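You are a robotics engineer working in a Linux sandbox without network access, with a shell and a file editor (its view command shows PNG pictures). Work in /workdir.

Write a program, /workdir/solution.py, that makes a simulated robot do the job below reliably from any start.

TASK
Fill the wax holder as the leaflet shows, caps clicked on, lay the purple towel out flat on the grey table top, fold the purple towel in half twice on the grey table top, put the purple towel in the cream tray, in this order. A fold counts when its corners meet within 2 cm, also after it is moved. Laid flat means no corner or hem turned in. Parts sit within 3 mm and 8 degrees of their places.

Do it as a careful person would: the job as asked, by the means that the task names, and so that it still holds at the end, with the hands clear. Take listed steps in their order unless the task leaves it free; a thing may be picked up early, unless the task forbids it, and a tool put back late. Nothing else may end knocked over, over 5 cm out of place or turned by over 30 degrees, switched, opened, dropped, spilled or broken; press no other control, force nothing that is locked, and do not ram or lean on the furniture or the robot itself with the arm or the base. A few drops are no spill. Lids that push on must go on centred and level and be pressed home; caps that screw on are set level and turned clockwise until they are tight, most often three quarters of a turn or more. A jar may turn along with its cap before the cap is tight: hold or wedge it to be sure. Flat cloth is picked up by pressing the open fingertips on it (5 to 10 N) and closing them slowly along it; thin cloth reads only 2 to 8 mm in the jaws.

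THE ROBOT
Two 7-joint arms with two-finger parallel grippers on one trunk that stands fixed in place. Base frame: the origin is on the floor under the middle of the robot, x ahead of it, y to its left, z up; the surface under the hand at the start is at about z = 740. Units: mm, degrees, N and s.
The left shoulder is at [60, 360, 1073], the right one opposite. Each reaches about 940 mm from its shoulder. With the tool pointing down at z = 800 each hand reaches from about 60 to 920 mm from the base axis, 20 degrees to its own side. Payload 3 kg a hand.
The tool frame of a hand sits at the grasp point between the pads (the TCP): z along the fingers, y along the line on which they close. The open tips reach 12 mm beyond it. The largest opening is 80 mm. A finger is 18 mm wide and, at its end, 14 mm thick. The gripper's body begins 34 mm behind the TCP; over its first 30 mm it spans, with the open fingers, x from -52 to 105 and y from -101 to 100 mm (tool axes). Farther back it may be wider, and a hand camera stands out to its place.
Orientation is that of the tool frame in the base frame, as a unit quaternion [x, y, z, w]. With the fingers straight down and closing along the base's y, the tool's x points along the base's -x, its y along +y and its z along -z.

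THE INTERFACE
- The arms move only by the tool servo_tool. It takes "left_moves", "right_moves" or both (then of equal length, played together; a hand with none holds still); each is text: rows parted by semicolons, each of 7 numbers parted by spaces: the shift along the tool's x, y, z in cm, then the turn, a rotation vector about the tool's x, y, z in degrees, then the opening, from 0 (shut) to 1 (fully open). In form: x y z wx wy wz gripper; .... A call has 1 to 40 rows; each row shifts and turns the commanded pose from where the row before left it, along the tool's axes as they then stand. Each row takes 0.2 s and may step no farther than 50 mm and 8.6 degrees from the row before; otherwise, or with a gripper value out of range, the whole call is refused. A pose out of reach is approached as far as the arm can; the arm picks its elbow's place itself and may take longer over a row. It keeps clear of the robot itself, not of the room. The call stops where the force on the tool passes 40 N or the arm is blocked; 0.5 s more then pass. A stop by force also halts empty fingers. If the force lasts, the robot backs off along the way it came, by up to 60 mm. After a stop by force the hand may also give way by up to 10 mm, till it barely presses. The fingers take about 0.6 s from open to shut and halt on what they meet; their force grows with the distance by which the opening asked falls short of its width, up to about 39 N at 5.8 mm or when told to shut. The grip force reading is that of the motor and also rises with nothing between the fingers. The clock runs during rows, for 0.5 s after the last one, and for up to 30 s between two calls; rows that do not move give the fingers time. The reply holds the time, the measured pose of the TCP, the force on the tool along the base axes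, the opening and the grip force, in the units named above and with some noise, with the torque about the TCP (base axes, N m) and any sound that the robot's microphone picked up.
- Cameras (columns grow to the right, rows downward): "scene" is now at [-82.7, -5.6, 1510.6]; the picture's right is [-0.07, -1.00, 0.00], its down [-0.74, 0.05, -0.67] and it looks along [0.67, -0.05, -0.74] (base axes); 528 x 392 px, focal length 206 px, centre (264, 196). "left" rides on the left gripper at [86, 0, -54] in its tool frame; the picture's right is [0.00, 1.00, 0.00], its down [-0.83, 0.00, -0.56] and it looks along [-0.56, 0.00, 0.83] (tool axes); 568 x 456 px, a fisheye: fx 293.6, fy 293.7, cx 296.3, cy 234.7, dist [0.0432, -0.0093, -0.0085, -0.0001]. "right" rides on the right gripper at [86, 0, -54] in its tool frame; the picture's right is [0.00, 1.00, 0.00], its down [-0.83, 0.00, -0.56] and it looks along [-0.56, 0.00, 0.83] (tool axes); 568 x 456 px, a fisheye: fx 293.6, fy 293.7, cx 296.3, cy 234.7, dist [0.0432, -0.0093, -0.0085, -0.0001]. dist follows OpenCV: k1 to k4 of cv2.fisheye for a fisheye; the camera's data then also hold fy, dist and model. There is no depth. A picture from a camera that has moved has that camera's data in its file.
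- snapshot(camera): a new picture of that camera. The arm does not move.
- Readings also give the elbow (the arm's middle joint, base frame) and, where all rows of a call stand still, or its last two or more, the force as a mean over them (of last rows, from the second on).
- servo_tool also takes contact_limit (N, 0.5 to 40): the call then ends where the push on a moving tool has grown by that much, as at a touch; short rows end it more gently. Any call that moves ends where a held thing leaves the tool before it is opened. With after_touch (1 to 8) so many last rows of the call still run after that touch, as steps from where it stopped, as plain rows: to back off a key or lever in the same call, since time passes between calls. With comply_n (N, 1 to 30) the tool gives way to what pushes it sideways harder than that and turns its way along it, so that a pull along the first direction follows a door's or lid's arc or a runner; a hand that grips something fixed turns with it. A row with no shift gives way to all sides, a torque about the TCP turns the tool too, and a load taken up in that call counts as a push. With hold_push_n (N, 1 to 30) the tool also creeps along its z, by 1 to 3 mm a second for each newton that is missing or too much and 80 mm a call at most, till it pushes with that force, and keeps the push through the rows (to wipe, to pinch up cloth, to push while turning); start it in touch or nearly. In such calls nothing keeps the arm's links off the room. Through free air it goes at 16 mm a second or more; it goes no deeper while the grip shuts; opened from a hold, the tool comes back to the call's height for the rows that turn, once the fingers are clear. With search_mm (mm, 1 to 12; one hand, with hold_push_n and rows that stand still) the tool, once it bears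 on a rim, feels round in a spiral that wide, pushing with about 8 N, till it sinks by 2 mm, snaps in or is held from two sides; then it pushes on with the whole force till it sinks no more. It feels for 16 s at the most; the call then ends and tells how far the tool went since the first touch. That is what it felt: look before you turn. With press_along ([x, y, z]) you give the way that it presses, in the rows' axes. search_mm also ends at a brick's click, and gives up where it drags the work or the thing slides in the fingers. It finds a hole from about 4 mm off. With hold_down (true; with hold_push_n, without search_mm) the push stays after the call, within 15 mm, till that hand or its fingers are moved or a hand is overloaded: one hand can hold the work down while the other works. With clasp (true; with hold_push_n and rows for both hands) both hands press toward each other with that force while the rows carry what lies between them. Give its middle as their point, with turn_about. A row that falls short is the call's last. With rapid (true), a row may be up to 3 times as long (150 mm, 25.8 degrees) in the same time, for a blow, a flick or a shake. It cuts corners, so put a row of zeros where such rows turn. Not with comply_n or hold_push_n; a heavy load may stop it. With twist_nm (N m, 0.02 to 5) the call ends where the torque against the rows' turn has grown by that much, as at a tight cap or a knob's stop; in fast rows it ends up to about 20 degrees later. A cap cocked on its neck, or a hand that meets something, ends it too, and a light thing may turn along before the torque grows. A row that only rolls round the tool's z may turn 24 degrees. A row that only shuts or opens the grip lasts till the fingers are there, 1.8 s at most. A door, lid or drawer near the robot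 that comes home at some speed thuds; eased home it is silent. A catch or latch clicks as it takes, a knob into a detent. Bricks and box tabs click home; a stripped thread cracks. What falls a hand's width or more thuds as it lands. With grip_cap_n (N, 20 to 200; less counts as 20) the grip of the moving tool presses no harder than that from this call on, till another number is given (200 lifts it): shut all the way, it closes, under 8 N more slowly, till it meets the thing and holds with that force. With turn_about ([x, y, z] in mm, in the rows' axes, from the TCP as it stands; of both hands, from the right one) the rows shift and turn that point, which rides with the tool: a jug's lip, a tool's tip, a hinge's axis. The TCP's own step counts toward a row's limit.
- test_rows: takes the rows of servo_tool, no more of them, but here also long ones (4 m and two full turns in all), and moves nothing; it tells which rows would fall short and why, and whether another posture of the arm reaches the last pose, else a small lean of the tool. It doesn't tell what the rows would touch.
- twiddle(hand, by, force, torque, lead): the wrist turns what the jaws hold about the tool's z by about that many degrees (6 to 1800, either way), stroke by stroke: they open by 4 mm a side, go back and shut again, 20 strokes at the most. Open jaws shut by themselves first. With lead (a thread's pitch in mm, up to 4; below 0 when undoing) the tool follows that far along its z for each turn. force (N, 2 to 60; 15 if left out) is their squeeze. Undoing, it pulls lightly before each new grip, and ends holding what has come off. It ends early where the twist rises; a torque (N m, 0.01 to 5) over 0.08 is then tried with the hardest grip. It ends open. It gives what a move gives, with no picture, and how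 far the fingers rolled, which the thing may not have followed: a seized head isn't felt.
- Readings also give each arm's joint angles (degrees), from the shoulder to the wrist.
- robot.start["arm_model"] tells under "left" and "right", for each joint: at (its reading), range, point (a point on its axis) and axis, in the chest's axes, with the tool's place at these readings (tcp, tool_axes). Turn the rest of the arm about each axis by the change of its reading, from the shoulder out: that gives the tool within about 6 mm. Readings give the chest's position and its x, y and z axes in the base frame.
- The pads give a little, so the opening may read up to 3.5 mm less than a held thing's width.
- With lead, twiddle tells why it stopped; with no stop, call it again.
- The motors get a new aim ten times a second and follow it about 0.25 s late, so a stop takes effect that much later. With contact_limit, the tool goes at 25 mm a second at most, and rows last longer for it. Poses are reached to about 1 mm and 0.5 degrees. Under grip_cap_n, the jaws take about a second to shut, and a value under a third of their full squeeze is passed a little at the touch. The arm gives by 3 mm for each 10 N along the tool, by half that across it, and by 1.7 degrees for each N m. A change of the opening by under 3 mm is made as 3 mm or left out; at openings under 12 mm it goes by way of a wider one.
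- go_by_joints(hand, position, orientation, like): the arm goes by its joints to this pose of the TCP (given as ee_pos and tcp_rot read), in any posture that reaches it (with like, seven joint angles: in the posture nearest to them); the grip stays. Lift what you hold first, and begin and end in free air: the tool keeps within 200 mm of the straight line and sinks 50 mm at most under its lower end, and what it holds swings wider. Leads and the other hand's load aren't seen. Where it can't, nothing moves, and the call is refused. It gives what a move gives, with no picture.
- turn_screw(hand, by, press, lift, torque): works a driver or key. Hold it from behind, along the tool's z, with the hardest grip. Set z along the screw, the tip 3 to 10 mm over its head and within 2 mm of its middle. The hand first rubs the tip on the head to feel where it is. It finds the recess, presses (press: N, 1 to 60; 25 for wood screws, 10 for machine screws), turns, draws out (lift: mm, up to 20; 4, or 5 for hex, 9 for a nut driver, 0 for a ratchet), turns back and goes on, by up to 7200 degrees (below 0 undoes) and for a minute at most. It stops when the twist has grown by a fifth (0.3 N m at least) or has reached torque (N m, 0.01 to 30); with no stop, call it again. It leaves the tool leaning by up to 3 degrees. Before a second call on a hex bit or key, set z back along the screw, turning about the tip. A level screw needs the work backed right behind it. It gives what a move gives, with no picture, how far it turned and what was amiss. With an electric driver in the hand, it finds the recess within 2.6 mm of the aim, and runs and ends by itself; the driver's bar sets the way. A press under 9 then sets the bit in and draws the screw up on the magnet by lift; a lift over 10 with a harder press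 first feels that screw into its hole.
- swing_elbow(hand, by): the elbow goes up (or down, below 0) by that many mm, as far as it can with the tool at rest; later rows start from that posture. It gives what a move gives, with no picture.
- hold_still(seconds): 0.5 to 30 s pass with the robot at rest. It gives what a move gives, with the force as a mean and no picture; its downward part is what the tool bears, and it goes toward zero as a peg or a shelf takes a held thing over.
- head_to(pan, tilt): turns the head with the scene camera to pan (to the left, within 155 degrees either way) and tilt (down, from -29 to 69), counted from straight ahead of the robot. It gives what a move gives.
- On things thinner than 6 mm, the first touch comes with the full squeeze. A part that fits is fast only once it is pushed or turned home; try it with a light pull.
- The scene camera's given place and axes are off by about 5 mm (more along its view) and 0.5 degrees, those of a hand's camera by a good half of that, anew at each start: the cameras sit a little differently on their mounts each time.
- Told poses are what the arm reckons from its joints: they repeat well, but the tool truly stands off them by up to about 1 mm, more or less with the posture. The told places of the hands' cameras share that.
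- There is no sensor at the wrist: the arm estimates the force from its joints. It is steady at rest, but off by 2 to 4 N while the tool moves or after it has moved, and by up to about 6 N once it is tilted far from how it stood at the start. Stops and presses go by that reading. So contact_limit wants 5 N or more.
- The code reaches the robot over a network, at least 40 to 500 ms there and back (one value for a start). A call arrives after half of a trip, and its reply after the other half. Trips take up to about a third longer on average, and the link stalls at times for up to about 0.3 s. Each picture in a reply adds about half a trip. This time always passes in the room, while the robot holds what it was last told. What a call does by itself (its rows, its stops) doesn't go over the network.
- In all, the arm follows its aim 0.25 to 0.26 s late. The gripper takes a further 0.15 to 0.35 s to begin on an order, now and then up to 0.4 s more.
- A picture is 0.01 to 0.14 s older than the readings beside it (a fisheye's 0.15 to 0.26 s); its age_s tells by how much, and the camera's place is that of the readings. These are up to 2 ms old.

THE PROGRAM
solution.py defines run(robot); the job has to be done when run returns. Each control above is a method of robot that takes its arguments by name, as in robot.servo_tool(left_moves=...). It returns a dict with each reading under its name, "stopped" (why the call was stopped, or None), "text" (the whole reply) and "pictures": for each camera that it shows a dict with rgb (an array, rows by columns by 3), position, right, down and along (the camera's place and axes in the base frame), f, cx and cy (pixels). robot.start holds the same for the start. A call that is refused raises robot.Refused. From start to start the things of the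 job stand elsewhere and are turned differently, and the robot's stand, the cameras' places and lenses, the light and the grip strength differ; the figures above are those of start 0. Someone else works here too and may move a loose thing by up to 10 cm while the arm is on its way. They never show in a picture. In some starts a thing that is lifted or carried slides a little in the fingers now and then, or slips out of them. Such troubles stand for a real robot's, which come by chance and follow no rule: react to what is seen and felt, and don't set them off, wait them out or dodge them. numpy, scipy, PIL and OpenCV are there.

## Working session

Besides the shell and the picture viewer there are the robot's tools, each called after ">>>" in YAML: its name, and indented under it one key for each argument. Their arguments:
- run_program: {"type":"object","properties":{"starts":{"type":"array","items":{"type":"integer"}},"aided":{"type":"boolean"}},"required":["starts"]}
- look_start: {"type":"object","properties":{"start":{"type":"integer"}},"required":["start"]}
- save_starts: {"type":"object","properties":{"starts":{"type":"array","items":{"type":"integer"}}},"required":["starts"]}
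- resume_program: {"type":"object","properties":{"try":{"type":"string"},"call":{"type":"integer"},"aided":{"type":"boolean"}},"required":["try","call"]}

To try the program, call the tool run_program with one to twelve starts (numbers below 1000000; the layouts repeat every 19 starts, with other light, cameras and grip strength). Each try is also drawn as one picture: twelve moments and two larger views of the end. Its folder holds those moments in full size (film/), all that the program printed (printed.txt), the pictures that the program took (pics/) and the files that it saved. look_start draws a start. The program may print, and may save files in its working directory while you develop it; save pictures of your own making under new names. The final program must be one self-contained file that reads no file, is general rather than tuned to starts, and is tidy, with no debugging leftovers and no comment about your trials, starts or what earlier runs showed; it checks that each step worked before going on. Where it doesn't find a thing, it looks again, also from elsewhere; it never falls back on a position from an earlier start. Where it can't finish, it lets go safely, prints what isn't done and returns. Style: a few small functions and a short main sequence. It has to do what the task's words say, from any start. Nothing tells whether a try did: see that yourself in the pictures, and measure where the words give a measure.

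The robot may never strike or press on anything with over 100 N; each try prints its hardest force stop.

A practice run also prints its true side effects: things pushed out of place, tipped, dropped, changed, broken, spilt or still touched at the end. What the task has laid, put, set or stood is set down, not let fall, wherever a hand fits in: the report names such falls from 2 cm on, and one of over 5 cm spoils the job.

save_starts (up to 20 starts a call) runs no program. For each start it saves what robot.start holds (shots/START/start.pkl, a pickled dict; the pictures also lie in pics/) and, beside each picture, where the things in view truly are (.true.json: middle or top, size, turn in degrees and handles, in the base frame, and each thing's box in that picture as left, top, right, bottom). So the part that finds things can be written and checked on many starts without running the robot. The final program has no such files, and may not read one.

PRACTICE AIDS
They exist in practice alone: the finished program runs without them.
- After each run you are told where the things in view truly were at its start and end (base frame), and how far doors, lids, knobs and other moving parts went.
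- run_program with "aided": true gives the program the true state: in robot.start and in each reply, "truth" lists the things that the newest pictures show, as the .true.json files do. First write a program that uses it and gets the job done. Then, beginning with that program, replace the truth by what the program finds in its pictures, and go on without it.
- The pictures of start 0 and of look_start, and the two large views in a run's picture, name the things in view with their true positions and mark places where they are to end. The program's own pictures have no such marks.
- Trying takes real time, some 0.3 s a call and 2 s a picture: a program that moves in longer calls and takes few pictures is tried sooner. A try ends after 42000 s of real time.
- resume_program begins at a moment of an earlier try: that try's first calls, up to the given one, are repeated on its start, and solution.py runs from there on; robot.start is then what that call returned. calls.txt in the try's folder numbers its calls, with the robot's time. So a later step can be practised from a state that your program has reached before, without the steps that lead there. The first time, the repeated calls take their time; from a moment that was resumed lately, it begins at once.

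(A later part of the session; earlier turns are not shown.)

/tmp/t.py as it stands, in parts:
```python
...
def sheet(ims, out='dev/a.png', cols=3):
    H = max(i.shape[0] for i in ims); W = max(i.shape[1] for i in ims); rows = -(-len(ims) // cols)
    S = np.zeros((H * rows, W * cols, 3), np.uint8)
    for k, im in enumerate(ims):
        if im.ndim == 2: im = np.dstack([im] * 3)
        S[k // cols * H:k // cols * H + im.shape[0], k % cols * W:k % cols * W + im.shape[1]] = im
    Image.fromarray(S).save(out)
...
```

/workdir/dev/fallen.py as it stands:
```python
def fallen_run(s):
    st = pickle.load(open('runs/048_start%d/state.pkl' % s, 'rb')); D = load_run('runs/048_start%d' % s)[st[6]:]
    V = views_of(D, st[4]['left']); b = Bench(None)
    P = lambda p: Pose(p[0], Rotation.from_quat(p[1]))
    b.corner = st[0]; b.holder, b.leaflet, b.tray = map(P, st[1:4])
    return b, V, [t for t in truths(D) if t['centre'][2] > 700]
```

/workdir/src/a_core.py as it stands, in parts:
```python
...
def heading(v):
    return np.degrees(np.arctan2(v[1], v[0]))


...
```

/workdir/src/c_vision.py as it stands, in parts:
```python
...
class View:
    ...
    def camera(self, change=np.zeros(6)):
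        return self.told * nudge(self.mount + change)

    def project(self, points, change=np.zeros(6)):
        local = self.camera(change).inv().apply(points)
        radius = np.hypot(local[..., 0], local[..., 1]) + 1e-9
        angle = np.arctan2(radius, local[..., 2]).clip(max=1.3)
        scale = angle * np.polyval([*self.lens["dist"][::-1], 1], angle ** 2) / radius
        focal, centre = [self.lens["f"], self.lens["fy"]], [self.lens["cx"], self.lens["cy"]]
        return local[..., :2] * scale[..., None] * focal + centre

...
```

```bash
cd /workdir; cat src/f_sight.py src/f_towel.py
```

```text
# ---------------------------------------------------------------- seeing the towel

TOWEL_LENGTH, TOWEL_WIDTH = 409.0, 296.0
Tip = namedtuple("Tip", "doubt index point outward")


def towel_outline(views, middle, height):
    """The towel's outline at a height above the table, counter-clockwise, a point for each millimetre."""
    grid = middle + 1.5 * np.stack(np.mgrid[-260:260, -260:260], -1)
    cloth = np.full(grid.shape[:2], 2.0)
    for view in views:
        pixels, seen = view.level_plane(grid, height)
        cloth = np.where(seen, np.minimum(cloth, sample(view.likeness("purple"), pixels)), cloth)
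    points = largest_patch(ndimage.binary_closing((cloth > 0.5) & (cloth < 2), iterations=2), grid)
    if len(points) < 100:
        raise Surprise("the towel is not in view")
    points = ndimage.gaussian_filter1d(points, 1.2, axis=0, mode="wrap")
    points = points[::int(np.sign(cv2.contourArea(points.astype(np.float32), oriented=True)))]
    run = np.r_[0, np.cumsum(np.linalg.norm(np.diff(points, axis=0), axis=1))]
    return np.stack([np.interp(np.arange(run[-1] + 1), run, column) for column in points.T], 1)


def tip_at(outline, index):
    """Judge a point of an outline as a corner of the towel: two straight hems that meet about square."""
    hems = [np.take(outline, index + way * np.arange(6, 40), 0, mode="wrap") - outline[index] for way in (1, -1)]
    doubt, runs = 0, []
    for hem in hems:
        run = unit(hem[17:].mean(0) - hem[:17].mean(0))
        aside = hem @ [run[1], -run[0]]
        doubt, runs = doubt + 4 * aside.std() + 2 * abs(aside.mean()), runs + [run]
    angle = (heading(runs[1]) - heading(runs[0])) % 360
    return Tip(doubt + max(0.6 * (angle - 90), 0.2 * (85 - angle), 0), index, outline[index], -unit(runs[0] + runs[1]))


def tips_of(outline):
    """The places where an outline may show a corner of the towel."""
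    tips = [tip_at(outline, index) for index in range(len(outline))]
    doubts = np.array([tip.doubt for tip in tips])
    return [tips[i] for i in np.flatnonzero(doubts == ndimage.minimum_filter1d(doubts, 51, mode="wrap")) if doubts[i] < 50]


def bulk_at(views, tip):
    """How much the cloth at a tip stands up from the table, as a fold does and a corner doesn't."""
    inward = [about("z", turn).apply(at(-tip.outward, 0))[:2] for turn in (-20, 0, 20)]
    spots = np.concatenate([tip.point + depth * np.array(inward) for depth in range(8, 33, 6)])
    high, low = ([view.project(np.insert(spots, 2, TABLE + height, axis=1)) for view in views] for height in (35, 5))
    filled = np.min([sample(view.likeness("purple"), pixels) for view, pixels in zip(views, high)], axis=0)
    shades = [np.log(sample(view.soft, pixels).sum(1) + 1) for view, pixels in zip(views, low)]
    return filled.mean() + 1.5 * (shades[0] - shades[-1]).std()


def corners_in(outline):
    """Where the outermost edges of about a rectangle meet: near left, near right, far right, far left."""
    turn, corners = about("z", wrap(cv2.minAreaRect(outline.astype(np.float32))[2], 90)).as_matrix()[:2, :2], []
    for signs in ([-1, 1], [-1, -1], [1, -1], [1, 1]):
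        points = outline @ turn * signs
        close = np.linalg.norm(points - points[points.sum(1).argmax()], axis=1) < 25
        corners.append(turn @ (points[close].max(0) * signs))
    return np.array(corners)


def sides_of(corners):
    """The lengths of the near, right, far and left sides."""
    return np.linalg.norm(np.roll(corners, -1, 0) - corners, axis=1)


def ahead_of(corners):
    return unit(corners[2:].sum(0) - corners[:2].sum(0))


def doubt_at(outline, point):
    return tip_at(outline, np.linalg.norm(outline - point, axis=1).argmin()).doubt


def area_of(outline):
    """The share of the whole towel that an outline takes in."""
    return cv2.contourArea(outline.astype(np.float32)) / TOWEL_LENGTH / TOWEL_WIDTH


def lies_flat(outline):
    """Whether an outline is that of the whole towel, long side ahead, with no corner or hem turned in."""
    corners = corners_in(outline)
    return (area_of(outline) > 0.975 and max(doubt_at(outline, corner) for corner in corners) < 25
            and np.allclose(sides_of(corners), [TOWEL_WIDTH - 2, TOWEL_LENGTH + 3] * 2, atol=17))


# ---------------------------------------------------------------- handling the towel

AHEAD, ACROSS = np.eye(3)[:2]
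PINCH_LEVEL = TABLE + 15
# The course that lays the hanging towel toward the robot: how far ahead of the near hem's place, and how high.
COURSE = [(440, 1180), (440, 1155), (300, 1050), (185, 950), (97, 850), (60, 795), (40, 768)]
Corner = namedtuple("Corner", "hand tip hem")


def leaning(hand, pos, rot, most=55):
    """A pose of the tool, leant ahead or back as little as lets the arm reach it with ease."""
    poses = [(abs(angle), Pose(pos, about("y", angle) * rot)) for angle in sorted(range(-most, most + 1, 5), key=abs)]
    return min(poses, key=lambda pose: 1.5 * pose[0] + strain(hand, pose[1]))[1]


def lane_of(bench):
    """The right and left bounds of the free stretch of table between the tray and the holder."""
    return bench.tray.apply(TRAY.skin)[:, 1].max(), bench.holder.apply(HOLDER.skin)[:, 1].min()


def leaflet_foot(bench, y):
    """How far ahead the towel can lie at a place in the lane."""
    ends = bench.leaflet.apply(LEAFLET.solids[0].corners[[2, 1]])
    return np.interp([y - TOWEL_WIDTH / 2, y + TOWEL_WIDTH / 2], ends[:, 1], ends[:, 0]).min()


def far_limit(bench, y):
    """How far ahead the upright hands can work at a place in the lane."""
    return min(745, leaflet_foot(bench, y) - 105)


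def towel_place(bench):
    """Where the middle of the flat towel's near hem is to lie, for the hands to work on it most easily."""
    right, left = lane_of(bench)
    spaces, options = [bench.space(hand=hand) for hand in SIDE], []
    for y in np.arange(right + 155, max(left - 150, right + 160), 8):
        x, far = min(max(bench.corner[0] + 20, 300), leaflet_foot(bench, y) - TOWEL_LENGTH - 3), far_limit(bench, y)
        costs = [space.cost(Pose(np.array([ahead, y + side * 125, z]), facing(-90 * side)), 50)
                 for space, side in zip(spaces, SIDE.values())
                 for ahead, z in ((x + 15, 760), (x + 60, 795), (x + 100, 850), (far - 90, 850), (far - 35, 772))]
        options.append((np.minimum(costs, 200).sum() + abs(y) / 5 + max(0, right + 195 - y), x, y))
    return np.array(min(options)[1:])


def carry(bench, ways, **limits):
    """Move hands that hold the towel."""
    arrived = bench.rig.move(ways, **{"step": 18, **limits})
    if not all(bench.rig.holds(hand) for hand in ways):
        raise Surprise("the towel slipped out")
    return arrived


def look_down(bench):
    """The views of both hands from above the towel."""
    rig, (x, y), ways = bench.rig, bench.towel, {}
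    for hand, side in SIDE.items():
        if rig.flipped(hand):
            step_aside(bench, hand)
        above = np.array([np.clip(x, 400, 720), np.clip(y, -330, 250) + 110 * side, 1000])
        ways[hand] = [Way(at(rig.pos(hand), max(rig.pos(hand)[2], 950))),
                      Way(*leaning(hand, above, facing(-90 * side, -10)), 80)]
    rig.move(ways)
    return [rig.look(hand) for hand in SIDE]


def overlook(bench, height=4):
    """Find the towel's outline at a height above the table."""
    for _ in range(3):
        middle, bench.views = bench.towel, look_down(bench)
        outline = towel_outline(bench.views, middle, height)
        bench.towel = (outline.min(0) + outline.max(0)) / 2
        if np.linalg.norm(bench.towel - middle) < 70:
            break
    return outline


def step_aside(bench, hand):
    bench.hand = hand
    bench.park()


def release(bench, hands, opening, onward=np.zeros(3)):
    """Open the jaws, the trailing finger at rest, and leave upward, brushing the hem onward."""
    rig = bench.rig
    stops = [(opening / 2, 0), (opening / 2, 0), (opening / 2, 0), (opening / 2, 12), (55, 20), (55, 85)]
    rig.move({hand: [Way(*leaning(hand, rig.pos(hand) + by * onward + lift * UP, rig.rot(hand), 20 * (lift > 0)), opening)
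                     for by, lift in stops] for hand in hands}, step=20)


def slide(bench, starts, ways):
    """Press on the cloth with the open fingertips and slide it over the table."""
    rig, hands = bench.rig, list(starts)
    if rig.move({hand: [Way(*start.raised(130), 80), Way(*start.raised(20))] for hand, start in starts.items()}):
        rig.move({hand: [Way(*start)] for hand, start in starts.items()}, step=5, contact_limit=6)
        rig.stay(hands, rows=4, hold_push_n=4)
        rig.move({hand: [Way(at(way.pos, rig.pos(hand)[2]), way.rot) for way in ways[hand]] for hand in hands},
                 step=12, turn=6, hold_push_n=4)
        release(bench, hands, 80)


def pinch(bench, tools, opening, push, least=0):
    """Press the open fingertips on the cloth and shut them along it; tell whether all hands hold enough of it."""
    rig, hands = bench.rig, list(tools)
    if not rig.move({hand: [Way(*tool.raised(70), opening), Way(*tool.raised(30))] for hand, tool in tools.items()}):
        return False
    rig.move({hand: [Way(*tool)] for hand, tool in tools.items()}, step=5, contact_limit=10)
    rig.stay(hands, rows=4, hold_push_n=push)
    rig.stay(hands, 0, hold_push_n=push)
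    rig.move({hand: [Way(tool.pos + 22 * UP)] for hand, tool in tools.items()}, step=10)
    rig.stay(hands, 0)
    if all(rig.holds(hand) and rig.width(hand) > least for hand in hands):
        return True
    release(bench, hands, opening)


def corner_pinch(tip, turn, tilt):
    """The pose of the tool at a corner, turned from its bisector toward one of the hems."""
    inward = heading(tip.outward) + 180
    return Pose(at(tip.point, PINCH_LEVEL) + about("z", inward + turn / 4).apply([29, 0, 0]), facing(inward + turn, tilt))


def corner_pinches(bench, hand, tip, hem):
    """Turns and tilts with which a hand can take a corner, the best first; hem is 1 or -1 for the hem to close across."""
    space, options = bench.space(hand=hand), []
    for turn, tilt in product((-60, -45, -30, 30, 45, 60), range(-30, 41, 10)):
        cost = space.cost(corner_pinch(tip, turn, tilt).raised(4), 60)
        options.append((cost + abs(tilt) + 2 * min(abs(turn + 45 * hem), 50), turn, tilt))
    return ranked(options)


def choose_corners(bench, outline, tried):
    """The likeliest two corners of a short hem, the far one first; failing that, one corner to draw the towel out by.

    What was tried before on a towel that lay much the same way counts for less.
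    """
    options, corners = [], {hand: [] for hand in SIDE}
    for tip in tips_of(outline):
        doubt = tip.doubt + 16 * bulk_at(bench.views, tip) + 30 * (tip.point[0] < bench.corner[0])
        for hand, hem in product(SIDE, (1, -1)):
            for cost, _, _ in corner_pinches(bench, hand, tip, hem)[:1]:
                corners[hand].append((doubt + cost / 12, Corner(hand, tip, hem)))
                options.append((doubt + cost / 12 + 65, [Corner(hand, tip, hem)]))
    for (one, left), (other, right) in product(*corners.values()):
        length, span = left.hem * (right.tip.index - left.tip.index) % len(outline), left.tip.point - right.tip.point
        if left.hem != right.hem and np.linalg.norm(span) > 170 and span[1] > -0.2 * abs(span[0]):
            misfit = max((length - 295) / 5, (275 - length) / 8, 0)
            options.append((one + other + misfit + 4 * right.hem, [left, right][::1 if span[0] > 0 else -1]))

    def mark(chosen):
        return np.r_[np.mean([corner.tip.point for corner in chosen], axis=0), 100 * len(chosen), 1000 * area_of(outline)]

    options = [(cost + 30 * sum(np.allclose(mark(chosen), old, atol=40) for old in tried), chosen) for cost, chosen in options]
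    if not options:
        raise Surprise("the towel can't be reached")
    tried.append(mark(ranked(options)[0][1]))
    return ranked(options)[0][1]


def take_corner(bench, hand, tip, hem):
    """Pinch a corner, with a fresh close look before each try."""
    rig = bench.rig

    def approach(turn, tilt):
        tool = corner_pinch(tip, turn, tilt)
        return [Way(at(rig.pos(hand), 915)), Way(at(tool.pos, 915), tool.rot, 52), Way(at(tool.pos, 840)), Way(*tool)]

    for opening in (52, 58, 46):
        grip = next((grip for _, *grip in corner_pinches(bench, hand, tip, hem) if rig.can(hand, approach(*grip))), None)
        if grip is None or not rig.move({hand: approach(*grip)[:-1]}):
            break
        tips = tips_of(towel_outline([rig.look(hand)], tip.point, 6))
        again = min(tips, key=lambda one: one.doubt + np.linalg.norm(one.point - tip.point) / 2, default=None)
        if again is None or np.linalg.norm(again.point - tip.point) > 45:
            break
        tip, swing = again, wrap(heading(again.outward) - heading(tip.outward))
        if pinch(bench, {hand: corner_pinch(tip, grip[0] - swing + np.clip(swing, -15, 15), grip[1])}, opening, 7):
            return
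    raise Surprise("the towel's corner can't be taken")


def make_room(bench, corner):
    """Swing and lean the hand that holds one corner aside, as far as the other hand needs for the next."""
    hand, pivot, options = OTHER[corner.hand], corner.tip.point, []
    tool, needed = bench.rig.tool(hand), corner_pinch(corner.tip, *corner_pinches(bench, *corner)[0][1:])
    hem = at(tool.pos[:2] - pivot, 0)
    for lean, swing in product((0, 10, 20, 30), (0, 15)):
        turn = about("z", np.clip(wrap(90 * SIDE[hand] - heading(hem)), -swing, swing))
        aside = Pose(at(pivot, 805) + 0.93 * turn.apply(hem), about("x", -lean * SIDE[hand]) * turn * tool.rot)
        room = min(gap(BODY, needed.raised(by).inv().apply(aside.apply(HAND.skin))) for by in (0, 80, 160))
        options.append((bench.space(hand=hand).cost(aside, 20) + (lean + swing) / 2 - 3 * min(room, 40), aside))
    for _, aside in ranked(options)[:1]:
        carry(bench, {hand: [Way(*aside)]})


def take_corners(bench, corners):
    step_aside(bench, OTHER[corners[0].hand])
    take_corner(bench, *corners[0])
    for corner in corners[1:]:
        make_room(bench, corner)
        take_corner(bench, *corner)


def draw_nearer(bench, outline):
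    """Slide a spread towel whose best corners lie too far ahead toward the robot; tell whether that was needed."""
    corners = corners_in(outline)
    near_flaw, _, far_flaw, _ = abs(sides_of(corners) - TOWEL_WIDTH) + [
        doubt_at(outline, corners[i]) + doubt_at(outline, corners[i - 3]) for i in range(4)]
    y = corners[2:, 1].mean()
    by = corners[2:, 0].max() - far_limit(bench, y) - 35
    if by < 15 or far_flaw > min(45, near_flaw - 15) or area_of(outline) < 0.6:
        return False
    starts = {hand: Pose(np.array([far_limit(bench, y) - 5, y + 85 * side, PINCH_LEVEL]), facing(-90 * side))
              for hand, side in SIDE.items()}
    slide(bench, starts, {hand: [Way(start.pos - by * AHEAD)] for hand, start in starts.items()})
    return True


def abreast(hands, x, y, z, span):
    """Ways that hold the towel's corners side by side, with the jaws across the hem."""
    return {hand: Way(*leaning(hand, np.array([x, y + SIDE[hand] * span / 2, z]), facing(-90 * SIDE[hand])))
            for hand in hands}


def in_step(stops):
    """Each hand's ways, from a list of stops for the hands together."""
    return {hand: [stop[hand] for stop in stops] for hand in stops[0]}


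def hang(bench, hands):
    """Lift the held corners till the towel hangs, and stretch the hem between them; return the hands' span."""
    rig, y, span = bench.rig, bench.place[1], 190 * (len(hands) - 1)
    x = np.clip(bench.place[0] + 200, 500, 620)
    lifted, ends = {hand: Way(at(rig.pos(hand), 900), rig.rot(hand)) for hand in hands}, abreast(hands, x, y, 1180, span)
    half = {hand: path(hand, lifted[hand], [ends[hand]], np.inf, np.inf, 2)[0] for hand in hands}
    middle = np.mean([way.pos for way in half.values()], axis=0)
    half = {hand: Way(middle + max(span / 2, np.linalg.norm(way.pos - middle)) * unit(way.pos - middle), way.rot)
            for hand, way in half.items()}
    if carry(bench, in_step([lifted, half, ends])) and span:
        carry(bench, in_step([abreast(hands, x, y, 1180, 290)]), step=2, contact_limit=5)
        span = rig.pos("left")[1] - rig.pos("right")[1] - 6
    return span


def lay_down(bench):
    """Lay what the hands hold of the towel at its place, drawing it toward the robot."""
    for _ in SIDE:
        hands = [hand for hand in SIDE if bench.rig.holds(hand)]
        if not hands:
            return
        x, y = bench.place
        with looking_again():
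            if len(hands) == 1:
                step_aside(bench, OTHER[hands[0]])
            span = hang(bench, hands)
            stops = [abreast(hands, min(x + ahead, 945 if span else 860), y, z, span) for ahead, z in COURSE]
            if not (carry(bench, in_step(stops), step=15) or carry(bench, in_step(stops[-3:]))):
                carry(bench, {hand: [Way(at(bench.rig.pos(hand), 790))] for hand in hands})
            release(bench, hands, 26, -AHEAD)
            bench.towel = np.array([x + TOWEL_LENGTH / 2, y])


def lay_flat(bench):
    """Lay the towel out, again if need be, till it is flat; return its outline."""
    tried = []
    for _ in range(14):
        with looking_again():
            outline = overlook(bench)
            if lies_flat(outline):
                return outline
            if draw_nearer(bench, outline):
                outline = overlook(bench)
            take_corners(bench, choose_corners(bench, outline, tried))
        lay_down(bench)
    raise Failed("the towel does not lie flat")
```

```bash
cd /workdir; cat src/f_wfold.py; for f in hook truthy run1 tw fl x5 x7 x9 fallen; do echo "#### $f"; cat dev/$f.py; done; cat dev/ov.sh dev/t.sh
```

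```text
# ---------------------------------------------------------------- folding

# How to fold: the pinch (from the hem, from the sides, opening, lean and push), the arc and where it ends.
# The first fold ends a little aside, since in the second the inner layer has the shorter way round.
Fold = namedtuple("Fold", "layers inside inset opening lean push least rise end_height end_lean short aside size")
FIRST_FOLD = Fold(1, 15, 30, 50, 0, 7, 0, 105, 772, 0, 41, -12, (298, 207))
SECOND_FOLD = Fold(2, 18, 28, 52, 6, 8, 5.6, 55, 788, -15, 64, 0, (207, 149))
LAYER = 5.0
PILE = 14.0  # four layers under a fingertip


def hem_poses(corners, ahead, offset, inset, z, lean):
    """The poses of both hands at the left and right corner of a hem; lean points the fingers ahead."""
    turn = about("z", heading(ahead))
    return {hand: Pose(at(corner, z) + turn.apply([offset[0], offset[1] - side * inset, 0]),
                       turn * about("y", -lean) * facing(-90 * side))
            for (hand, side), corner in zip(SIDE.items(), corners)}


def corners_below(bench, layers):
    """The towel's corners, each as the hand on its side sees it."""
    left, right = (corners_in(towel_outline([bench.rig.look(hand)], bench.towel, layers * LAYER)) for hand in SIDE)
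    return np.array([left[0], right[1], right[2], left[3]])


def take_hem(bench, outline, how):
    """Pinch the near hem at both ends, with all of its layers; return the towel's corners and the hands' poses."""
    rig, z = bench.rig, PINCH_LEVEL + (how.opening / 2 + 14) * np.sin(np.radians(how.lean))
    for attempt in range(4):
        corners, opening = corners_in(outline), how.opening + 4 * attempt
        tools = hem_poses(corners[:2], ahead_of(corners), (how.inside, 0), how.inset, z, how.lean)
        rig.move({hand: [Way(at(tool.pos, 880), tool.rot, opening)] for hand, tool in tools.items()})
        near = corners_below(bench, how.layers)[:2]
        tools = hem_poses(near, ahead_of(corners), (how.inside, 0), how.inset, z, how.lean)
        if np.allclose(near, corners[:2], atol=15) and pinch(bench, tools, opening, how.push, how.least):
            return corners, tools
        outline = overlook(bench, how.layers * LAYER)
    raise Surprise("the towel's hem can't be taken")


def swing_over(bench, starts, far_corners, ahead, how, arc):
    """Carry the hem along a part of an arc to the far corners, given in shares of its length and its height."""
    ends = hem_poses(far_corners, ahead, (-how.short, how.aside), how.inset, how.end_height, how.end_lean)
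    ways = {hand: [] for hand in SIDE}
    for hand, (share, height) in product(SIDE, arc):
        start, end = starts[hand], ends[hand]
        pos = start.pos + share * (end.pos - start.pos) + height * how.rise * UP
        turn = Rotation.from_rotvec(share * (end.rot * start.rot.inv()).as_rotvec())
        ways[hand].append(Way(*leaning(hand, pos, turn * start.rot)))
    carry(bench, ways, step=20)


def is_folded(outline, how):
    """Whether an outline has the size that a true fold leaves, and is about as full."""
    sides = np.sort(sides_of(corners_in(outline)))
    return area_of(outline) > 0.46 / how.layers and np.allclose(sides, sorted(how.size * 2), atol=14)


def fold(bench, outline, how):
    """Fold the near hem onto the far one; return the new outline."""
    rig = bench.rig
    corners, tools = take_hem(bench, outline, how)
    ahead, (far, y) = ahead_of(corners), corners[2:].mean(0)
    back = max(30, far - min(745, far_limit(bench, y) + 35)) * ahead
    starts = {hand: Pose(at(tool.pos[:2] - back, 776), tool.rot) for hand, tool in tools.items()}
    carry(bench, {hand: [Way(*leaning(hand, *start))] for hand, start in starts.items()})
    swing_over(bench, starts, corners[:1:-1] - back, ahead, how, [(0.15, 0.55), (0.35, 1), (0.62, 0.85)])
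    seen = corners_below(bench, how.layers)
    swing_over(bench, starts, seen[:1:-1], ahead, how, [(0.88, 0.12), (1, 0)])
    release(bench, list(SIDE), 20 + 8 * how.layers, at(ahead, 0))
    bench.towel = seen[2:].mean(0) - ahead * how.size[1] / 2
    outline = overlook(bench, 2 * how.layers * LAYER)
    if not is_folded(outline, how):
        raise Surprise("the fold's corners don't meet")
    return outline


def spin(bench, outline):
    """Press on the folded towel with the open right hand and turn it, its open edge to the left; return its outline."""
    corners, (x, y) = corners_in(outline), bench.place
    start = Pose(at(corners.mean(0), PINCH_LEVEL + 7), facing(heading(ahead_of(corners))))
    right, left = lane_of(bench)
    roomy = np.array([x + 170, max(y, right + 187)])
    bench.towel = np.minimum(roomy, [np.inf, left - 215])
    bench.rig.move({"left": [Way(np.array([480, 330, 1000]))]})
    slide(bench, {"right": start}, {"right": [Way(roomy, start.rot), Way(roomy, facing(108)), Way(bench.towel, facing(95))]})
    outline = overlook(bench, 2 * LAYER)
    if not np.allclose(sides_of(corners_in(outline)), FIRST_FOLD.size[::-1] * 2, atol=25):
        raise Surprise("the folded towel did not turn")
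    return outline


def astride(pin, turn, opening):
    """The way that has the inner fingertip on the folded towel and the outer one on the table beside it."""
    rot = turn * facing(roll=-np.degrees(np.arcsin(PILE / (max(opening, 34) + 14))))
    return Way(pin - rot.apply([0, -max(opening, 16) / 2, 12]), rot, opening)


def draw_flat(bench):
    """Open the right hand with its outer finger at rest, so that the inner one draws the gathered edge flat."""
    rig = bench.rig
    rig.stay(["right"], rows=4, hold_push_n=5)
    ways = [Way(rig.tool("right").apply([0, -by, 0]), opening=min(80, 20 + 2 * by)) for by in range(2, 37, 2)]
    rig.move({"right": ways}, hold_push_n=5)
    rig.move({"right": [Way(rig.pos("right") + 90 * UP)]}, step=15)


def gather(bench, outline):
    """Pin the towel with one finger and gather its open edge with the other; tell whether all layers are held."""
    rig, corners = bench.rig, corners_in(outline)
    turn = about("z", heading(ahead_of(corners)))
    inward = turn.apply([-48, -76, 0])
    rig.move({"right": [astride(at(corners[3], 890) + inward, turn, 80)]})
    corner = corners_in(towel_outline([rig.look("right")], bench.towel, PILE))[3]
    pin = at(corner, TABLE + PILE) + inward
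    if not (np.allclose(corner, corners[3], atol=15) and rig.move({"right": [astride(pin + 25 * UP, turn, 80)]})):
        return False
    rig.move({"right": [astride(pin, turn, 80)]}, step=5, contact_limit=10)
    rig.stay(["right"], rows=4, hold_push_n=9)
    pin[2] += rig.pos("right")[2] - astride(pin, turn, 80).pos[2]
    rig.move({"right": [astride(pin, turn, opening) for opening in (*range(76, 19, -4), 0)]}, hold_push_n=9)
    rig.stay(["right"], 0)
    if rig.width("right") > 14.2:
        return True
    rig.move({"right": [Way(rig.pos("right") + 8 * UP, turn * DOWN)]})
    draw_flat(bench)


def lay_in_tray(bench):
    """Lift the gathered towel, turn it lengthwise to the tray and trail it in."""
    frame, start = bench.tray * standing(0, 0, 90 if bench.tray.pos[0] > 520 else -90, 0), bench.rig.pos("right")
    lift = [Way(at(start - inward * ACROSS, z)) for inward, z in ((5, 805), (60, 905), (120, 990))]
    lay = [Way(*leaning("right", at(frame.apply([25, 95 - inward, 0]), z), frame.rot * DOWN))
           for inward, z in ((170, 990), (170, 905), (110, 850), (50, 805), (0, 776))]
    carry(bench, {"right": lift + lay}, turn=6)
    draw_flat(bench)
    bench.towel = bench.tray.pos[:2]


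def put_in_tray(bench, outline):
    step_aside(bench, "left")
    find_tray(bench)
    for _ in range(3):
        if scoop(bench, outline):
            lay_in_tray(bench)
        view = bench.look_from(Pose(at(bench.towel + [60, 0], 980), facing(0, -20)))
        outline = towel_outline([view], bench.towel, 4 * LAYER)
        bench.towel = outline.mean(0)
        if not is_folded(outline, SECOND_FOLD):
            raise Surprise("the towel has come unfolded")
        if TRAY.solids[0].depth(bench.tray.inv().apply(np.insert(outline, 2, TABLE + 10, axis=1))).min() > -3:
            return
    raise Surprise("the towel is not in the tray")


def put_towel_away(bench):
    bench.towel = bench.cloth[:, :2].mean(0)
    bench.cloth = bench.cloth[:0]
    bench.place = towel_place(bench)
    for _ in range(3):
        with looking_again():
            outline = fold(bench, lay_flat(bench), FIRST_FOLD)
            outline = fold(bench, spin(bench, outline), SECOND_FOLD)
            return put_in_tray(bench, outline)
        lay_down(bench)
    raise Failed("the towel is not folded and in the tray")
#### hook


# ================================================================ dev hooks
import os, time, pickle
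VERB = False
def run_no(): return int(os.getcwd().split('/')[-1].split('_')[0])
def start_no(): return int(os.getcwd().split('start')[-1].split('_')[0])
def r1(v): return str(np.round(np.asarray(v, float), 1).tolist()).replace(' ', '')
TRUTH = {}
class Spy:
    def __init__(s, robot): s.r = robot; s.start = robot.start; s.Refused = robot.Refused; s.n = 0; s.k = 0; s.note(robot.start); s.log = open('log.txt', 'w')
    def note(s, r):
        seen = {}; s.truth = r.get('truth') or []
        for t in r.get('truth', []) or []: seen.setdefault(t['name'], []).append(t)
        TRUTH.update(seen); s.seen = seen
    def __getattr__(s, name):
        f = getattr(s.r, name)
        def call(**kw):
            r = f(**kw); s.n += 1
            if name == 'snapshot': s.note(r)
            known = ('time', 'left_', 'right_', 'chest', 'head pan', 'left joints', 'right joints', 'stops so far')
            e = [l for l in r['text'].split('\n') if not l.startswith(known)]
            line = '%d %s %s' % (s.n, name, {k: v for k, v in kw.items() if not k.endswith('moves')})
            for h in ('left', 'right'):
                if h + '_moves' in kw and h + '_ee_pos' in r:
                    line += ' | %s n%d %s F%s w%s/%s j%s' % (h[0], kw[h + '_moves'].count(';') + 1, r1(r[h + '_ee_pos']), r1(r[h + '_contact_force']), r[h + '_grip_width'], r[h + '_gripper_force'], str(np.round(r[h + '_joint angles']).astype(int).tolist()).replace(' ', ''))
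            line += ' t%s %s' % (r.get('time'), e if name != 'snapshot' else '')
            s.log.write(line + '\n'); s.log.flush()
            if VERB: print(line)
            return r
        return call
def say(rig, *a):
    print(*a); rig.robot.log.write('   # ' + ' '.join(map(str, a)) + '\n')
#### truthy
NAMES = {YELLOW: 'yellow wax cartridge', PINK: 'pink wax cartridge', TALC: 'blue talc shaker', OIL: 'green oil bottle', TALC_CAP: 'talc cap', CAP: 'cartridge cap', HOLDER: 'wooden holder', LEAFLET: 'waxing leaflet', TRAY: 'cream tray'}
def tpose(t): return standing(t['centre'][0], t['centre'][1], t['yaw'] + (90 if t['name'] in ('waxing leaflet', 'cream tray') else 0), t['foot_top_z'][0])
def leaflet_pts(t): return tpose(t).apply(LEAFLET.skin)
def views_of(D, mount): return [View(d[1], Pose(d[3], Rotation.from_quat(d[4])), d[5], mount) for d in D]
def truths(D):
    T = {}
    for d in D:
        for t in d[2]:
            if 'size' in t and 'centre' in t: T[t['name'], tuple(np.round(np.array(t['centre']) / 10))] = t
    return list(T.values())
def draw(view, things, scale=1):
    im = cv2.resize(view.rgb.clip(0, 255).astype(np.uint8), None, fx=scale, fy=scale, interpolation=cv2.INTER_CUBIC)
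    for kind, pose in things:
        for s in kind.solids:
            marks, out = outline_in(view, s, pose, things)
            for p, o in zip((view.project(pose.apply(marks)) + .5) * scale - .5, out):
                cv2.line(im, tuple(np.round(p).astype(int).tolist()), tuple(np.round(p + 2 * o).astype(int).tolist()), (255, 0, 0), 1)
    return im[::-1, ::-1]
#### run1
def trace(name, show=lambda a, r: '', loud=False):
    f = globals()[name]
    def g(*a, **k):
        t0 = time.time()
        try: r = f(*a, **k)
        except Exception as e: LOG('%s RAISED %r' % (name, e)); raise
        LOG('%s %.1fs %s' % (name, time.time() - t0, show(a, r)))
        if loud: print(' ', name, show(a, r))
        return r
    globals()[name] = g
SPY = []
def LOG(s): SPY[0].log.write('   # ' + s + '\n'); SPY[0].log.flush()
def ps(p): return 'None' if p is None else '%s y%.0f t%.0f' % (r1(p.pos), heading(p.rot.apply([1, 0, 0])), p.tilt())
_fit = fit
def fit(views, kind, pose, *a, **k):
    r = _fit(views, kind, pose, *a, **k)
    if (len(views) == 1 and k.get('frame') is None) or k.get('calibrate'): LOG('fit %s -> %s d%s sc %.2f n%d' % (kind.name, ps(r.pose), r1(r.pose.pos - pose.pos), r.score, r.seen))
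    return r
trace('search', lambda a, r: '%s %s sc %.2f' % (a[1].name, ps(r.pose), r.score))
trace('choose_grip', lambda a, r: '%s c%.0f %s side %d' % (a[1].kind.name, r.cost, ps(r.tool), r.side))
trace('pick_up'); trace('put_down'); trace('lower_in'); trace('on_its_seat', lambda a, r: r); trace('best_hand', lambda a, r: r); trace('press_cap_home'); trace('press', lambda a, r: r)
_ns = note_sliding
def note_sliding(bench, view):
    h = bench.hold; _ns(bench, view)
    if bench.hold is not h: d = bench.hold.pose.pos - h.pose.pos; print('SLID', h.part.kind.name, r1(d), r1((bench.hold.pose.rot * h.pose.rot.inv()).as_rotvec(degrees=True))); LOG('SLID')
_look = Rig.look
def look(self, hand):
    v = _look(self, hand); SPY[0].k = getattr(SPY[0], 'k', 0) + 1
    pickle.dump((hand, v.lens, SPY[0].truth, v.tool.pos, v.tool.rot.as_quat(), self.width(hand), self.mount[hand].copy()), open('d%03d.pkl' % SPY[0].k, 'wb')); LOG('look d%03d' % SPY[0].k)
    return v
Rig.look = look

trace('slide_of', lambda a, r: r1(r))
trace('calibrated', lambda a, r: r1(a[0][0].mount))
#### tw
def own(rig=None):
    t = [t for t in SPY[0].truth if 'towel' in t['name']]
    return (np.array(t[0]['own_corners']), t[0].get('lies_open')) if t else (None, None)
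def ri(a): return str(np.round(np.asarray(a, float)).astype(int).tolist()).replace(' ', '')
_ov = overlook
def overlook(bench, height=4):
    o = _ov(bench, height); c = corners_in(o); t, op = own()
    s = 'OVER d%03d seen %s sides %s area %.3f' % (SPY[0].k, ri(c), ri(sides_of(c)), cv2.contourArea(o.astype(np.float32)) / 409 / 296)
    if t is not None: s += ' own %s open %s' % (ri(t), op)
    if t is not None: s += ' gaps %s' % ri([np.linalg.norm((t[i] - t[j])[:2]) for i in range(4) for j in range(i)])
    LOG(s)
    if LOUD: print(s)
    return o
_hp = hem_poses
def hem_poses(corners, *a):
    t, op = own(); s = '  hem %s own %s' % (ri(corners), None if t is None else ri(t)); LOG(s); return _hp(corners, *a)
trace('choose_corners', lambda a, r: [(h, '%.0f' % t.doubt, ri(t.point), ri(heading(t.outward)), m) for h, t, m in r])
trace('lies_flat', lambda a, r: r)
for n in ('pinch', 'hang', 'take_corners', 'towel_place', 'draw_nearer'): trace(n, lambda a, r: r)
def resumed(robot, folder=None):
    import glob
    folder = folder or sorted(glob.glob('../*_start%d/state.pkl' % start_no()))[0].split('/')[1]
    SPY.append(Spy(robot)); rig = Rig(SPY[0]); bench = Bench(rig)
    st = pickle.load(open('../%s/state.pkl' % folder, 'rb'))
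    P = lambda p: None if p is None else Pose(p[0], Rotation.from_quat(p[1]))
    bench.corner = np.array([st[0], 600.]) if np.ndim(st[0]) == 0 else st[0]
    bench.holder, bench.leaflet, bench.tray = map(P, st[1:4]); rig.mount.update(st[4])
    for p in bench.parts: p.placed = p.snapped = True
    bench.towel = np.array([bench.corner[0] + 190, bench.tray.pos[1] + 340])
    bench.place = towel_place(bench)
    return bench

_rel = release
def release(bench, hands, *a):
    if PICS:
        for h in hands: bench.rig.look(h)
    rig = bench.rig; LOG('REL d%03d %s' % (SPY[0].k, [(ri(rig.pos(h)), rig.width(h)) for h in hands]))
    _rel(bench, hands, *a)
PICS = False

LOUD = False
_carry = carry
def carry(bench, ways, **k):
    r = _carry(bench, ways, **k)
    if PICS == 2:
        for h in ways: bench.rig.look(h)
    return r
#### fl
FL = {}
_so = swing_over
def swing_over(bench, starts, far, ahead, how, shares):
    rig = bench.rig
    if shares[0][0] < 0.2: FL['start'] = {h: rig.pos(h) for h in SIDE}; FL['w'] = [rig.width(h) for h in SIDE]
    else: FL['seen'] = far.copy(); FL['mid'] = own()[0]
    _so(bench, starts, far, ahead, how, shares)
    FL['end'] = {h: rig.pos(h) for h in SIDE}
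_fold = fold
def fold(bench, outline, how):
    FL.clear(); FL['pre'] = own()[0]
    try: return _fold(bench, outline, how)
    finally:
        t = own()[0]
        if t is not None and FL.get('mid') is not None:
            pre, mid = FL['pre'], FL['mid']; s = 'F%d w%s' % (how.layers, FL['w'])
            if how.layers == 1:
                far = sorted(np.argsort(-pre[:, 0])[:2], key=lambda i: -pre[i, 1]); near = sorted(np.argsort(pre[:, 0])[:2], key=lambda i: -pre[i, 1])
                FL1[:] = near
                side = unit((mid[far[0]] - mid[far[1]])[:2]); M = np.array([[side[1], -side[0]], side]).T
                for k, h in enumerate(SIDE):
                    f = mid[far[k], :2]
                    s += ' | %s L%.0f seen%s end%s moved%s err%s' % (h[0], ((f - FL['start'][h][:2]) @ M)[0], ri((FL['seen'][k] - f) @ M), ri((FL['end'][h][:2] - f) @ M), ri((t[far[k], :2] - f) @ M), ri((t[near[k]] - t[far[k]])[:2] @ M))
            else:
                far = np.argsort(-pre[:, 0])[:2]; near = np.argsort(pre[:, 0])[:2]
                ob, ib = sorted(far, key=lambda i: pre[i, 2]); ot, it = sorted(near, key=lambda i: pre[i, 2]); ORDER[:] = [ob, ib, it, ot]
                side = unit(FL['seen'][0] - FL['seen'][1]); M = np.array([[side[1], -side[0]], side]).T; f = mid[ob, :2]
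                s += ' pre far%s near%s | L%.0f seen%s mid%s end%s moved%s | %s' % (ri((pre[ib] - pre[ob])[:2] @ M), ri((pre[it] - pre[ot])[:2] @ M), ((f - FL['start']['left'][:2]) @ M)[0], ri((FL['seen'][0] - f) @ M), ri((mid[ib, :2] - f) @ M), ri((FL['end']['left'][:2] - f) @ M), ri((t[ob, :2] - f) @ M), stack(M))
            print(s); LOG(s)
FL1, ORDER = [], []
def stack(M):
    t = own()[0]; o = ORDER or list(np.argsort(t[:, 2]))
    return 'ib,it,ot %s max %.0f' % (ri((t[o[1:]] - t[o[0]])[:, :2] @ M), max(np.linalg.norm((t[i] - t[j])[:2]) for i in range(4) for j in range(i)))
_pit = put_in_tray
def put_in_tray(bench, outline):
    try: return _pit(bench, outline)
    finally:
        if own()[0] is not None:
            s = 'TRAY ' + stack(TRAYM(bench)); print(s); LOG(s)
def TRAYM(bench):
    x = bench.tray.rot.apply([1, 0, 0])[:2] * (1 if bench.tray.pos[0] > 520 else -1); return np.array([[-x[1], x[0]], -x]).T

_sc = scoop
def scoop(bench, outline):
    r = _sc(bench, outline); bench.rig.look('right'); c = corners_in(outline); a = ahead_of(c)
    s = 'SCOOP %s w %.1f z %.1f %s' % (r, bench.rig.width('right'), bench.rig.pos('right')[2], '' if own()[0] is None else stack(np.array([a, [-a[1], a[0]]]).T)); print(s); LOG(s)
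    return r
_if = is_folded
def is_folded(outline, how):
    r = _if(outline, how); s = ' is_folded %s %s %.3f' % (r, ri(sides_of(corners_in(outline))), area_of(outline)); print(s); LOG(s); return r
#### x5
def dump(bench, name='state.pkl'):
    tp = lambda p: None if p is None else (p.pos, p.rot.as_quat())
    pickle.dump((bench.corner, tp(bench.holder), tp(bench.leaflet), tp(bench.tray), bench.rig.mount, SPY[0].n, SPY[0].k, bench.cloth), open(name, 'wb'))
def stage(name):
    f = globals()[name]
    def g(bench, *a):
        r = f(bench, *a); s = '== %s ok call %d t%.0f' % (name, SPY[0].n, bench.rig.now['time']); print(s); LOG(s); dump(bench); return r
    globals()[name] = g
for n in ('fill_holder', 'lay_flat', 'fold', 'spin', 'put_in_tray'): stage(n)
_run = run
def run(robot):
    SPY.append(Spy(robot)); _run(SPY[0])
    t, op = own()
    if t is not None: print('END own', ri(t), 'gaps', ri([np.linalg.norm((t[i] - t[j])[:2]) for i in range(4) for j in range(i)]))
#### x7
def run(robot):
    bench = resumed(robot); bench.cloth = at(bench.towel, 750)[None]
    try: put_towel_away(bench)
    except (Failed, Surprise) as e: print(repr(e))
    leave(bench)
    t, op = own()
    if t is not None: print('END own', ri(t), 'gaps', ri([np.linalg.norm((t[i] - t[j])[:2]) for i in range(4) for j in range(i)]))
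#### x9
def run(robot):
    bench = resumed(robot); bench.towel = np.array([565, 0.])
    try: put_in_tray(bench, fold(bench, overlook(bench, 10), SECOND_FOLD))
    except Surprise as e: print(repr(e))
#### fallen
def fallen_run(s):
    st = pickle.load(open('runs/048_start%d/state.pkl' % s, 'rb')); D = load_run('runs/048_start%d' % s)[st[6]:]
    V = views_of(D, st[4]['left']); b = Bench(None)
    P = lambda p: Pose(p[0], Rotation.from_quat(p[1]))
    b.corner = st[0]; b.holder, b.leaflet, b.tray = map(P, st[1:4])
    return b, V, [t for t in truths(D) if t['centre'][2] > 700]
# usage: ov.sh run_folder...   short towel history
for d in "$@"; do echo "## $d"; grep -E "^   # (OVER|choose_corners|==|.*RAISED|hang |draw_nearer .*True|REL)|stopped in|out of reach|left the tool" runs/$d/log.txt | grep -v "test_rows\|changed by as much" | sed -n '/fill_holder ok\|OVER/,$p' | sed -E 's/^   # //; s/seen .* sides/sides/; s/own .* open/open/; s/ [0-9.]+s / /; s/choose_corners/cc/; s/\x27//g; s/F\[.* t[0-9.]+ //' | grep -v "${X:-^REL}" | cut -c1-${W:-190}; done
cd /workdir; cat src/a_core.py src/b_things.py src/c_vision.py src/d_plan.py src/e_*.py src/f_*.py src/g_*.py dev/data.py dev/truthy.py ${1:-/tmp/m.py} 2>/dev/null > /tmp/t_$$.py; [ $# -gt 0 ] && shift; OMP_NUM_THREADS=1 OPENBLAS_NUM_THREADS=1 python3 /tmp/t_$$.py "$@"
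```

```bash
cd /workdir; sed -i 's/if scoop(bench, outline)/if gather(bench, outline)/' src/f_wfold.py; sed -i 's/_sc = scoop/_sc = gather/; s/^def scoop(/def gather(/' dev/fl.py; cat dev/data.py; cat dev/drop.py; nproc; cat > /tmp/m.py <<'E'
exec(open('dev/fallen.py').read())
for s in (152,155,157,160,163,165):
    b, V, T = fallen_run(s)
    print(s, len(V), [(t['name'], np.round(t['centre']).tolist(), np.round(t['size']).tolist(), t.get('yaw'), {k: v for k, v in t.items() if k not in ('name','centre','size','yaw','box','foot_top_z')}) for t in T if 'cap' in t['name']])
E
sh dev/t.sh
```

```text
import glob, pickle, json, sys
from PIL import Image
def load_run(folder):
    return [pickle.load(open(f, 'rb')) for f in sorted(glob.glob(folder + '/d[0-9][0-9][0-9].pkl'))]
def sheet(ims, out='dev/a.png', cols=3):
    H = max(i.shape[0] for i in ims); W = max(i.shape[1] for i in ims); rows = -(-len(ims) // cols)
    S = np.zeros((H * rows, W * cols, 3), np.uint8)
    for k, im in enumerate(ims):
        if im.ndim == 2: im = np.dstack([im] * 3)
        S[k // cols * H:k // cols * H + im.shape[0], k % cols * W:k % cols * W + im.shape[1]] = im
    Image.fromarray(S).save(out)
def layout(s):
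    T = []
    for f in glob.glob('shots/%d/pics/*.true.json' % s) + glob.glob('shots/%d/*.true.json' % s):
        j = json.load(open(f)); T += j if isinstance(j, list) else j.get('things', j.get('truth', []))
    out = {}
    for t in T:
        if 'centre' in t and 'size' in t: out[t['name'], tuple(np.round(np.array(t['centre']) / 10))] = t
    return list(out.values())
def state_of(folder):
    st = pickle.load(open(folder + '/state.pkl', 'rb')); b = Bench(None)
    P = lambda p: Pose(p[0], Rotation.from_quat(p[1]))
    b.corner = np.array([st[0], 600.]) if np.ndim(st[0]) == 0 else st[0]; b.holder, b.leaflet, b.tray = map(P, st[1:4])
    for p in b.parts: p.placed = p.snapped = True
    return b
def ri(a): return str(np.round(np.asarray(a, float)).astype(int).tolist()).replace(' ', '')
def outline_of(folder, k, height=4):
    D = [pickle.load(open(folder + '/d%03d.pkl' % i, 'rb')) for i in (k - 1, k)]
    V = [views_of([d], d[6])[0] for d in D]; t = [t for d in D for t in d[2] if 'towel' in t['name']][-1]
    return towel_outline(V, np.array(t['centre'][:2], float), height), np.array(t['own_corners']), V
RNG = np.random.default_rng(5)
def drop(bench):
    """dev: let the held part fall on the way"""
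    rig, hand = bench.rig, bench.hand
    t = bench.tool(); bench.move([Way(at(t.pos, 925))])
    spots = free_spots(bench, bench.hold.part, hand); goal = spots[RNG.integers(len(spots))] if spots else t.pos[:2] + [40, 0]
    d = unit(at(np.array([bench.corner[0] + 250, 200]) - goal, 0) + RNG.normal(0, 60, 3) * [1, 1, 0])
    tool = Pose(at(goal, 925) - 130 * d, t.rot)
    bench.move([Way(tool.pos)])
    bench.hold = None
    lean = t.rot * about('y', RNG.uniform(-35, 35))
    rig.move({hand: [Way(tool.pos + 30 * d, lean), Way(tool.pos + 190 * d, lean, 80)]}, step=30)
    rig.wait(2)
2
152 8 [('cartridge cap', [719.0, 357.0, 751.0], [44.0, 23.0, 26.0], 100.0, {'tilt': 90}), ('cartridge cap', [600.0, 142.0, 753.0], [44.0, 23.0, 26.0], -19.0, {'tilt': 0}), ('talc cap', [655.0, 542.0, 762.0], [44.0, 44.0, 17.0], 149.0, {'tilt': 90})]
155 8 [('cartridge cap', [563.0, 168.0, 753.0], [44.0, 23.0, 26.0], -81.0, {'tilt': 0}), ('talc cap', [506.0, 632.0, 748.0], [44.0, 44.0, 17.0], 158.0, {'tilt': 0})]
157 8 [('cartridge cap', [658.0, 81.0, 753.0], [44.0, 23.0, 26.0], -121.0, {'tilt': 0}), ('cartridge cap', [684.0, 280.0, 751.0], [44.0, 23.0, 26.0], -66.0, {'tilt': 90}), ('talc cap', [798.0, 463.0, 749.0], [44.0, 44.0, 17.0], -118.0, {'tilt': 180})]
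160 8 [('cartridge cap', [746.0, 641.0, 751.0], [44.0, 23.0, 26.0], -87.0, {'tilt': 90}), ('cartridge cap', [918.0, 272.0, 753.0], [44.0, 23.0, 26.0], 3.0, {'tilt': 0}), ('talc cap', [639.0, 629.0, 749.0], [44.0, 44.0, 17.0], -115.0, {'tilt': 180})]
163 8 [('cartridge cap', [865.0, 204.0, 753.0], [44.0, 23.0, 26.0], 161.0, {'tilt': 0}), ('cartridge cap', [882.0, 385.0, 751.0], [44.0, 23.0, 26.0], 179.0, {'tilt': 90}), ('talc cap', [702.0, 363.0, 748.0], [44.0, 44.0, 17.0], 109.0, {'tilt': 0})]
165 8 [('cartridge cap', [426.0, 465.0, 753.0], [44.0, 23.0, 26.0], 166.0, {'tilt': 180}), ('cartridge cap', [684.0, 127.0, 753.0], [44.0, 23.0, 26.0], -116.0, {'tilt': 0})]
```

```bash
cd /workdir; cat > /tmp/m.py <<'E'
exec(open('dev/fallen.py').read())
ims=[]
for s in (152,157,160,163):
    b, V, T = fallen_run(s)
    t=[t for t in T if t['name']=='cartridge cap' and t['tilt']==90][0]
    c=np.array(t['centre'],float)
    for v in V:
        p=v.project(c[None])[0]
        im=cv2.getRectSubPix(v.rgb,(64,64),tuple(map(float,p)))
        im=cv2.resize(im.clip(0,255).astype(np.uint8),None,fx=2.5,fy=2.5,interpolation=cv2.INTER_CUBIC)[::-1,::-1].copy()
        d=v.camera().pos-c
        cv2.putText(im,'az%d el%d'%(heading(d),heading([np.hypot(*d[:2]),d[2]])),(2,12),0,.4,(255,0,0))
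        ims.append(im)
sheet(ims,cols=8)
E
sh dev/t.sh
```

```text
(no output)
```

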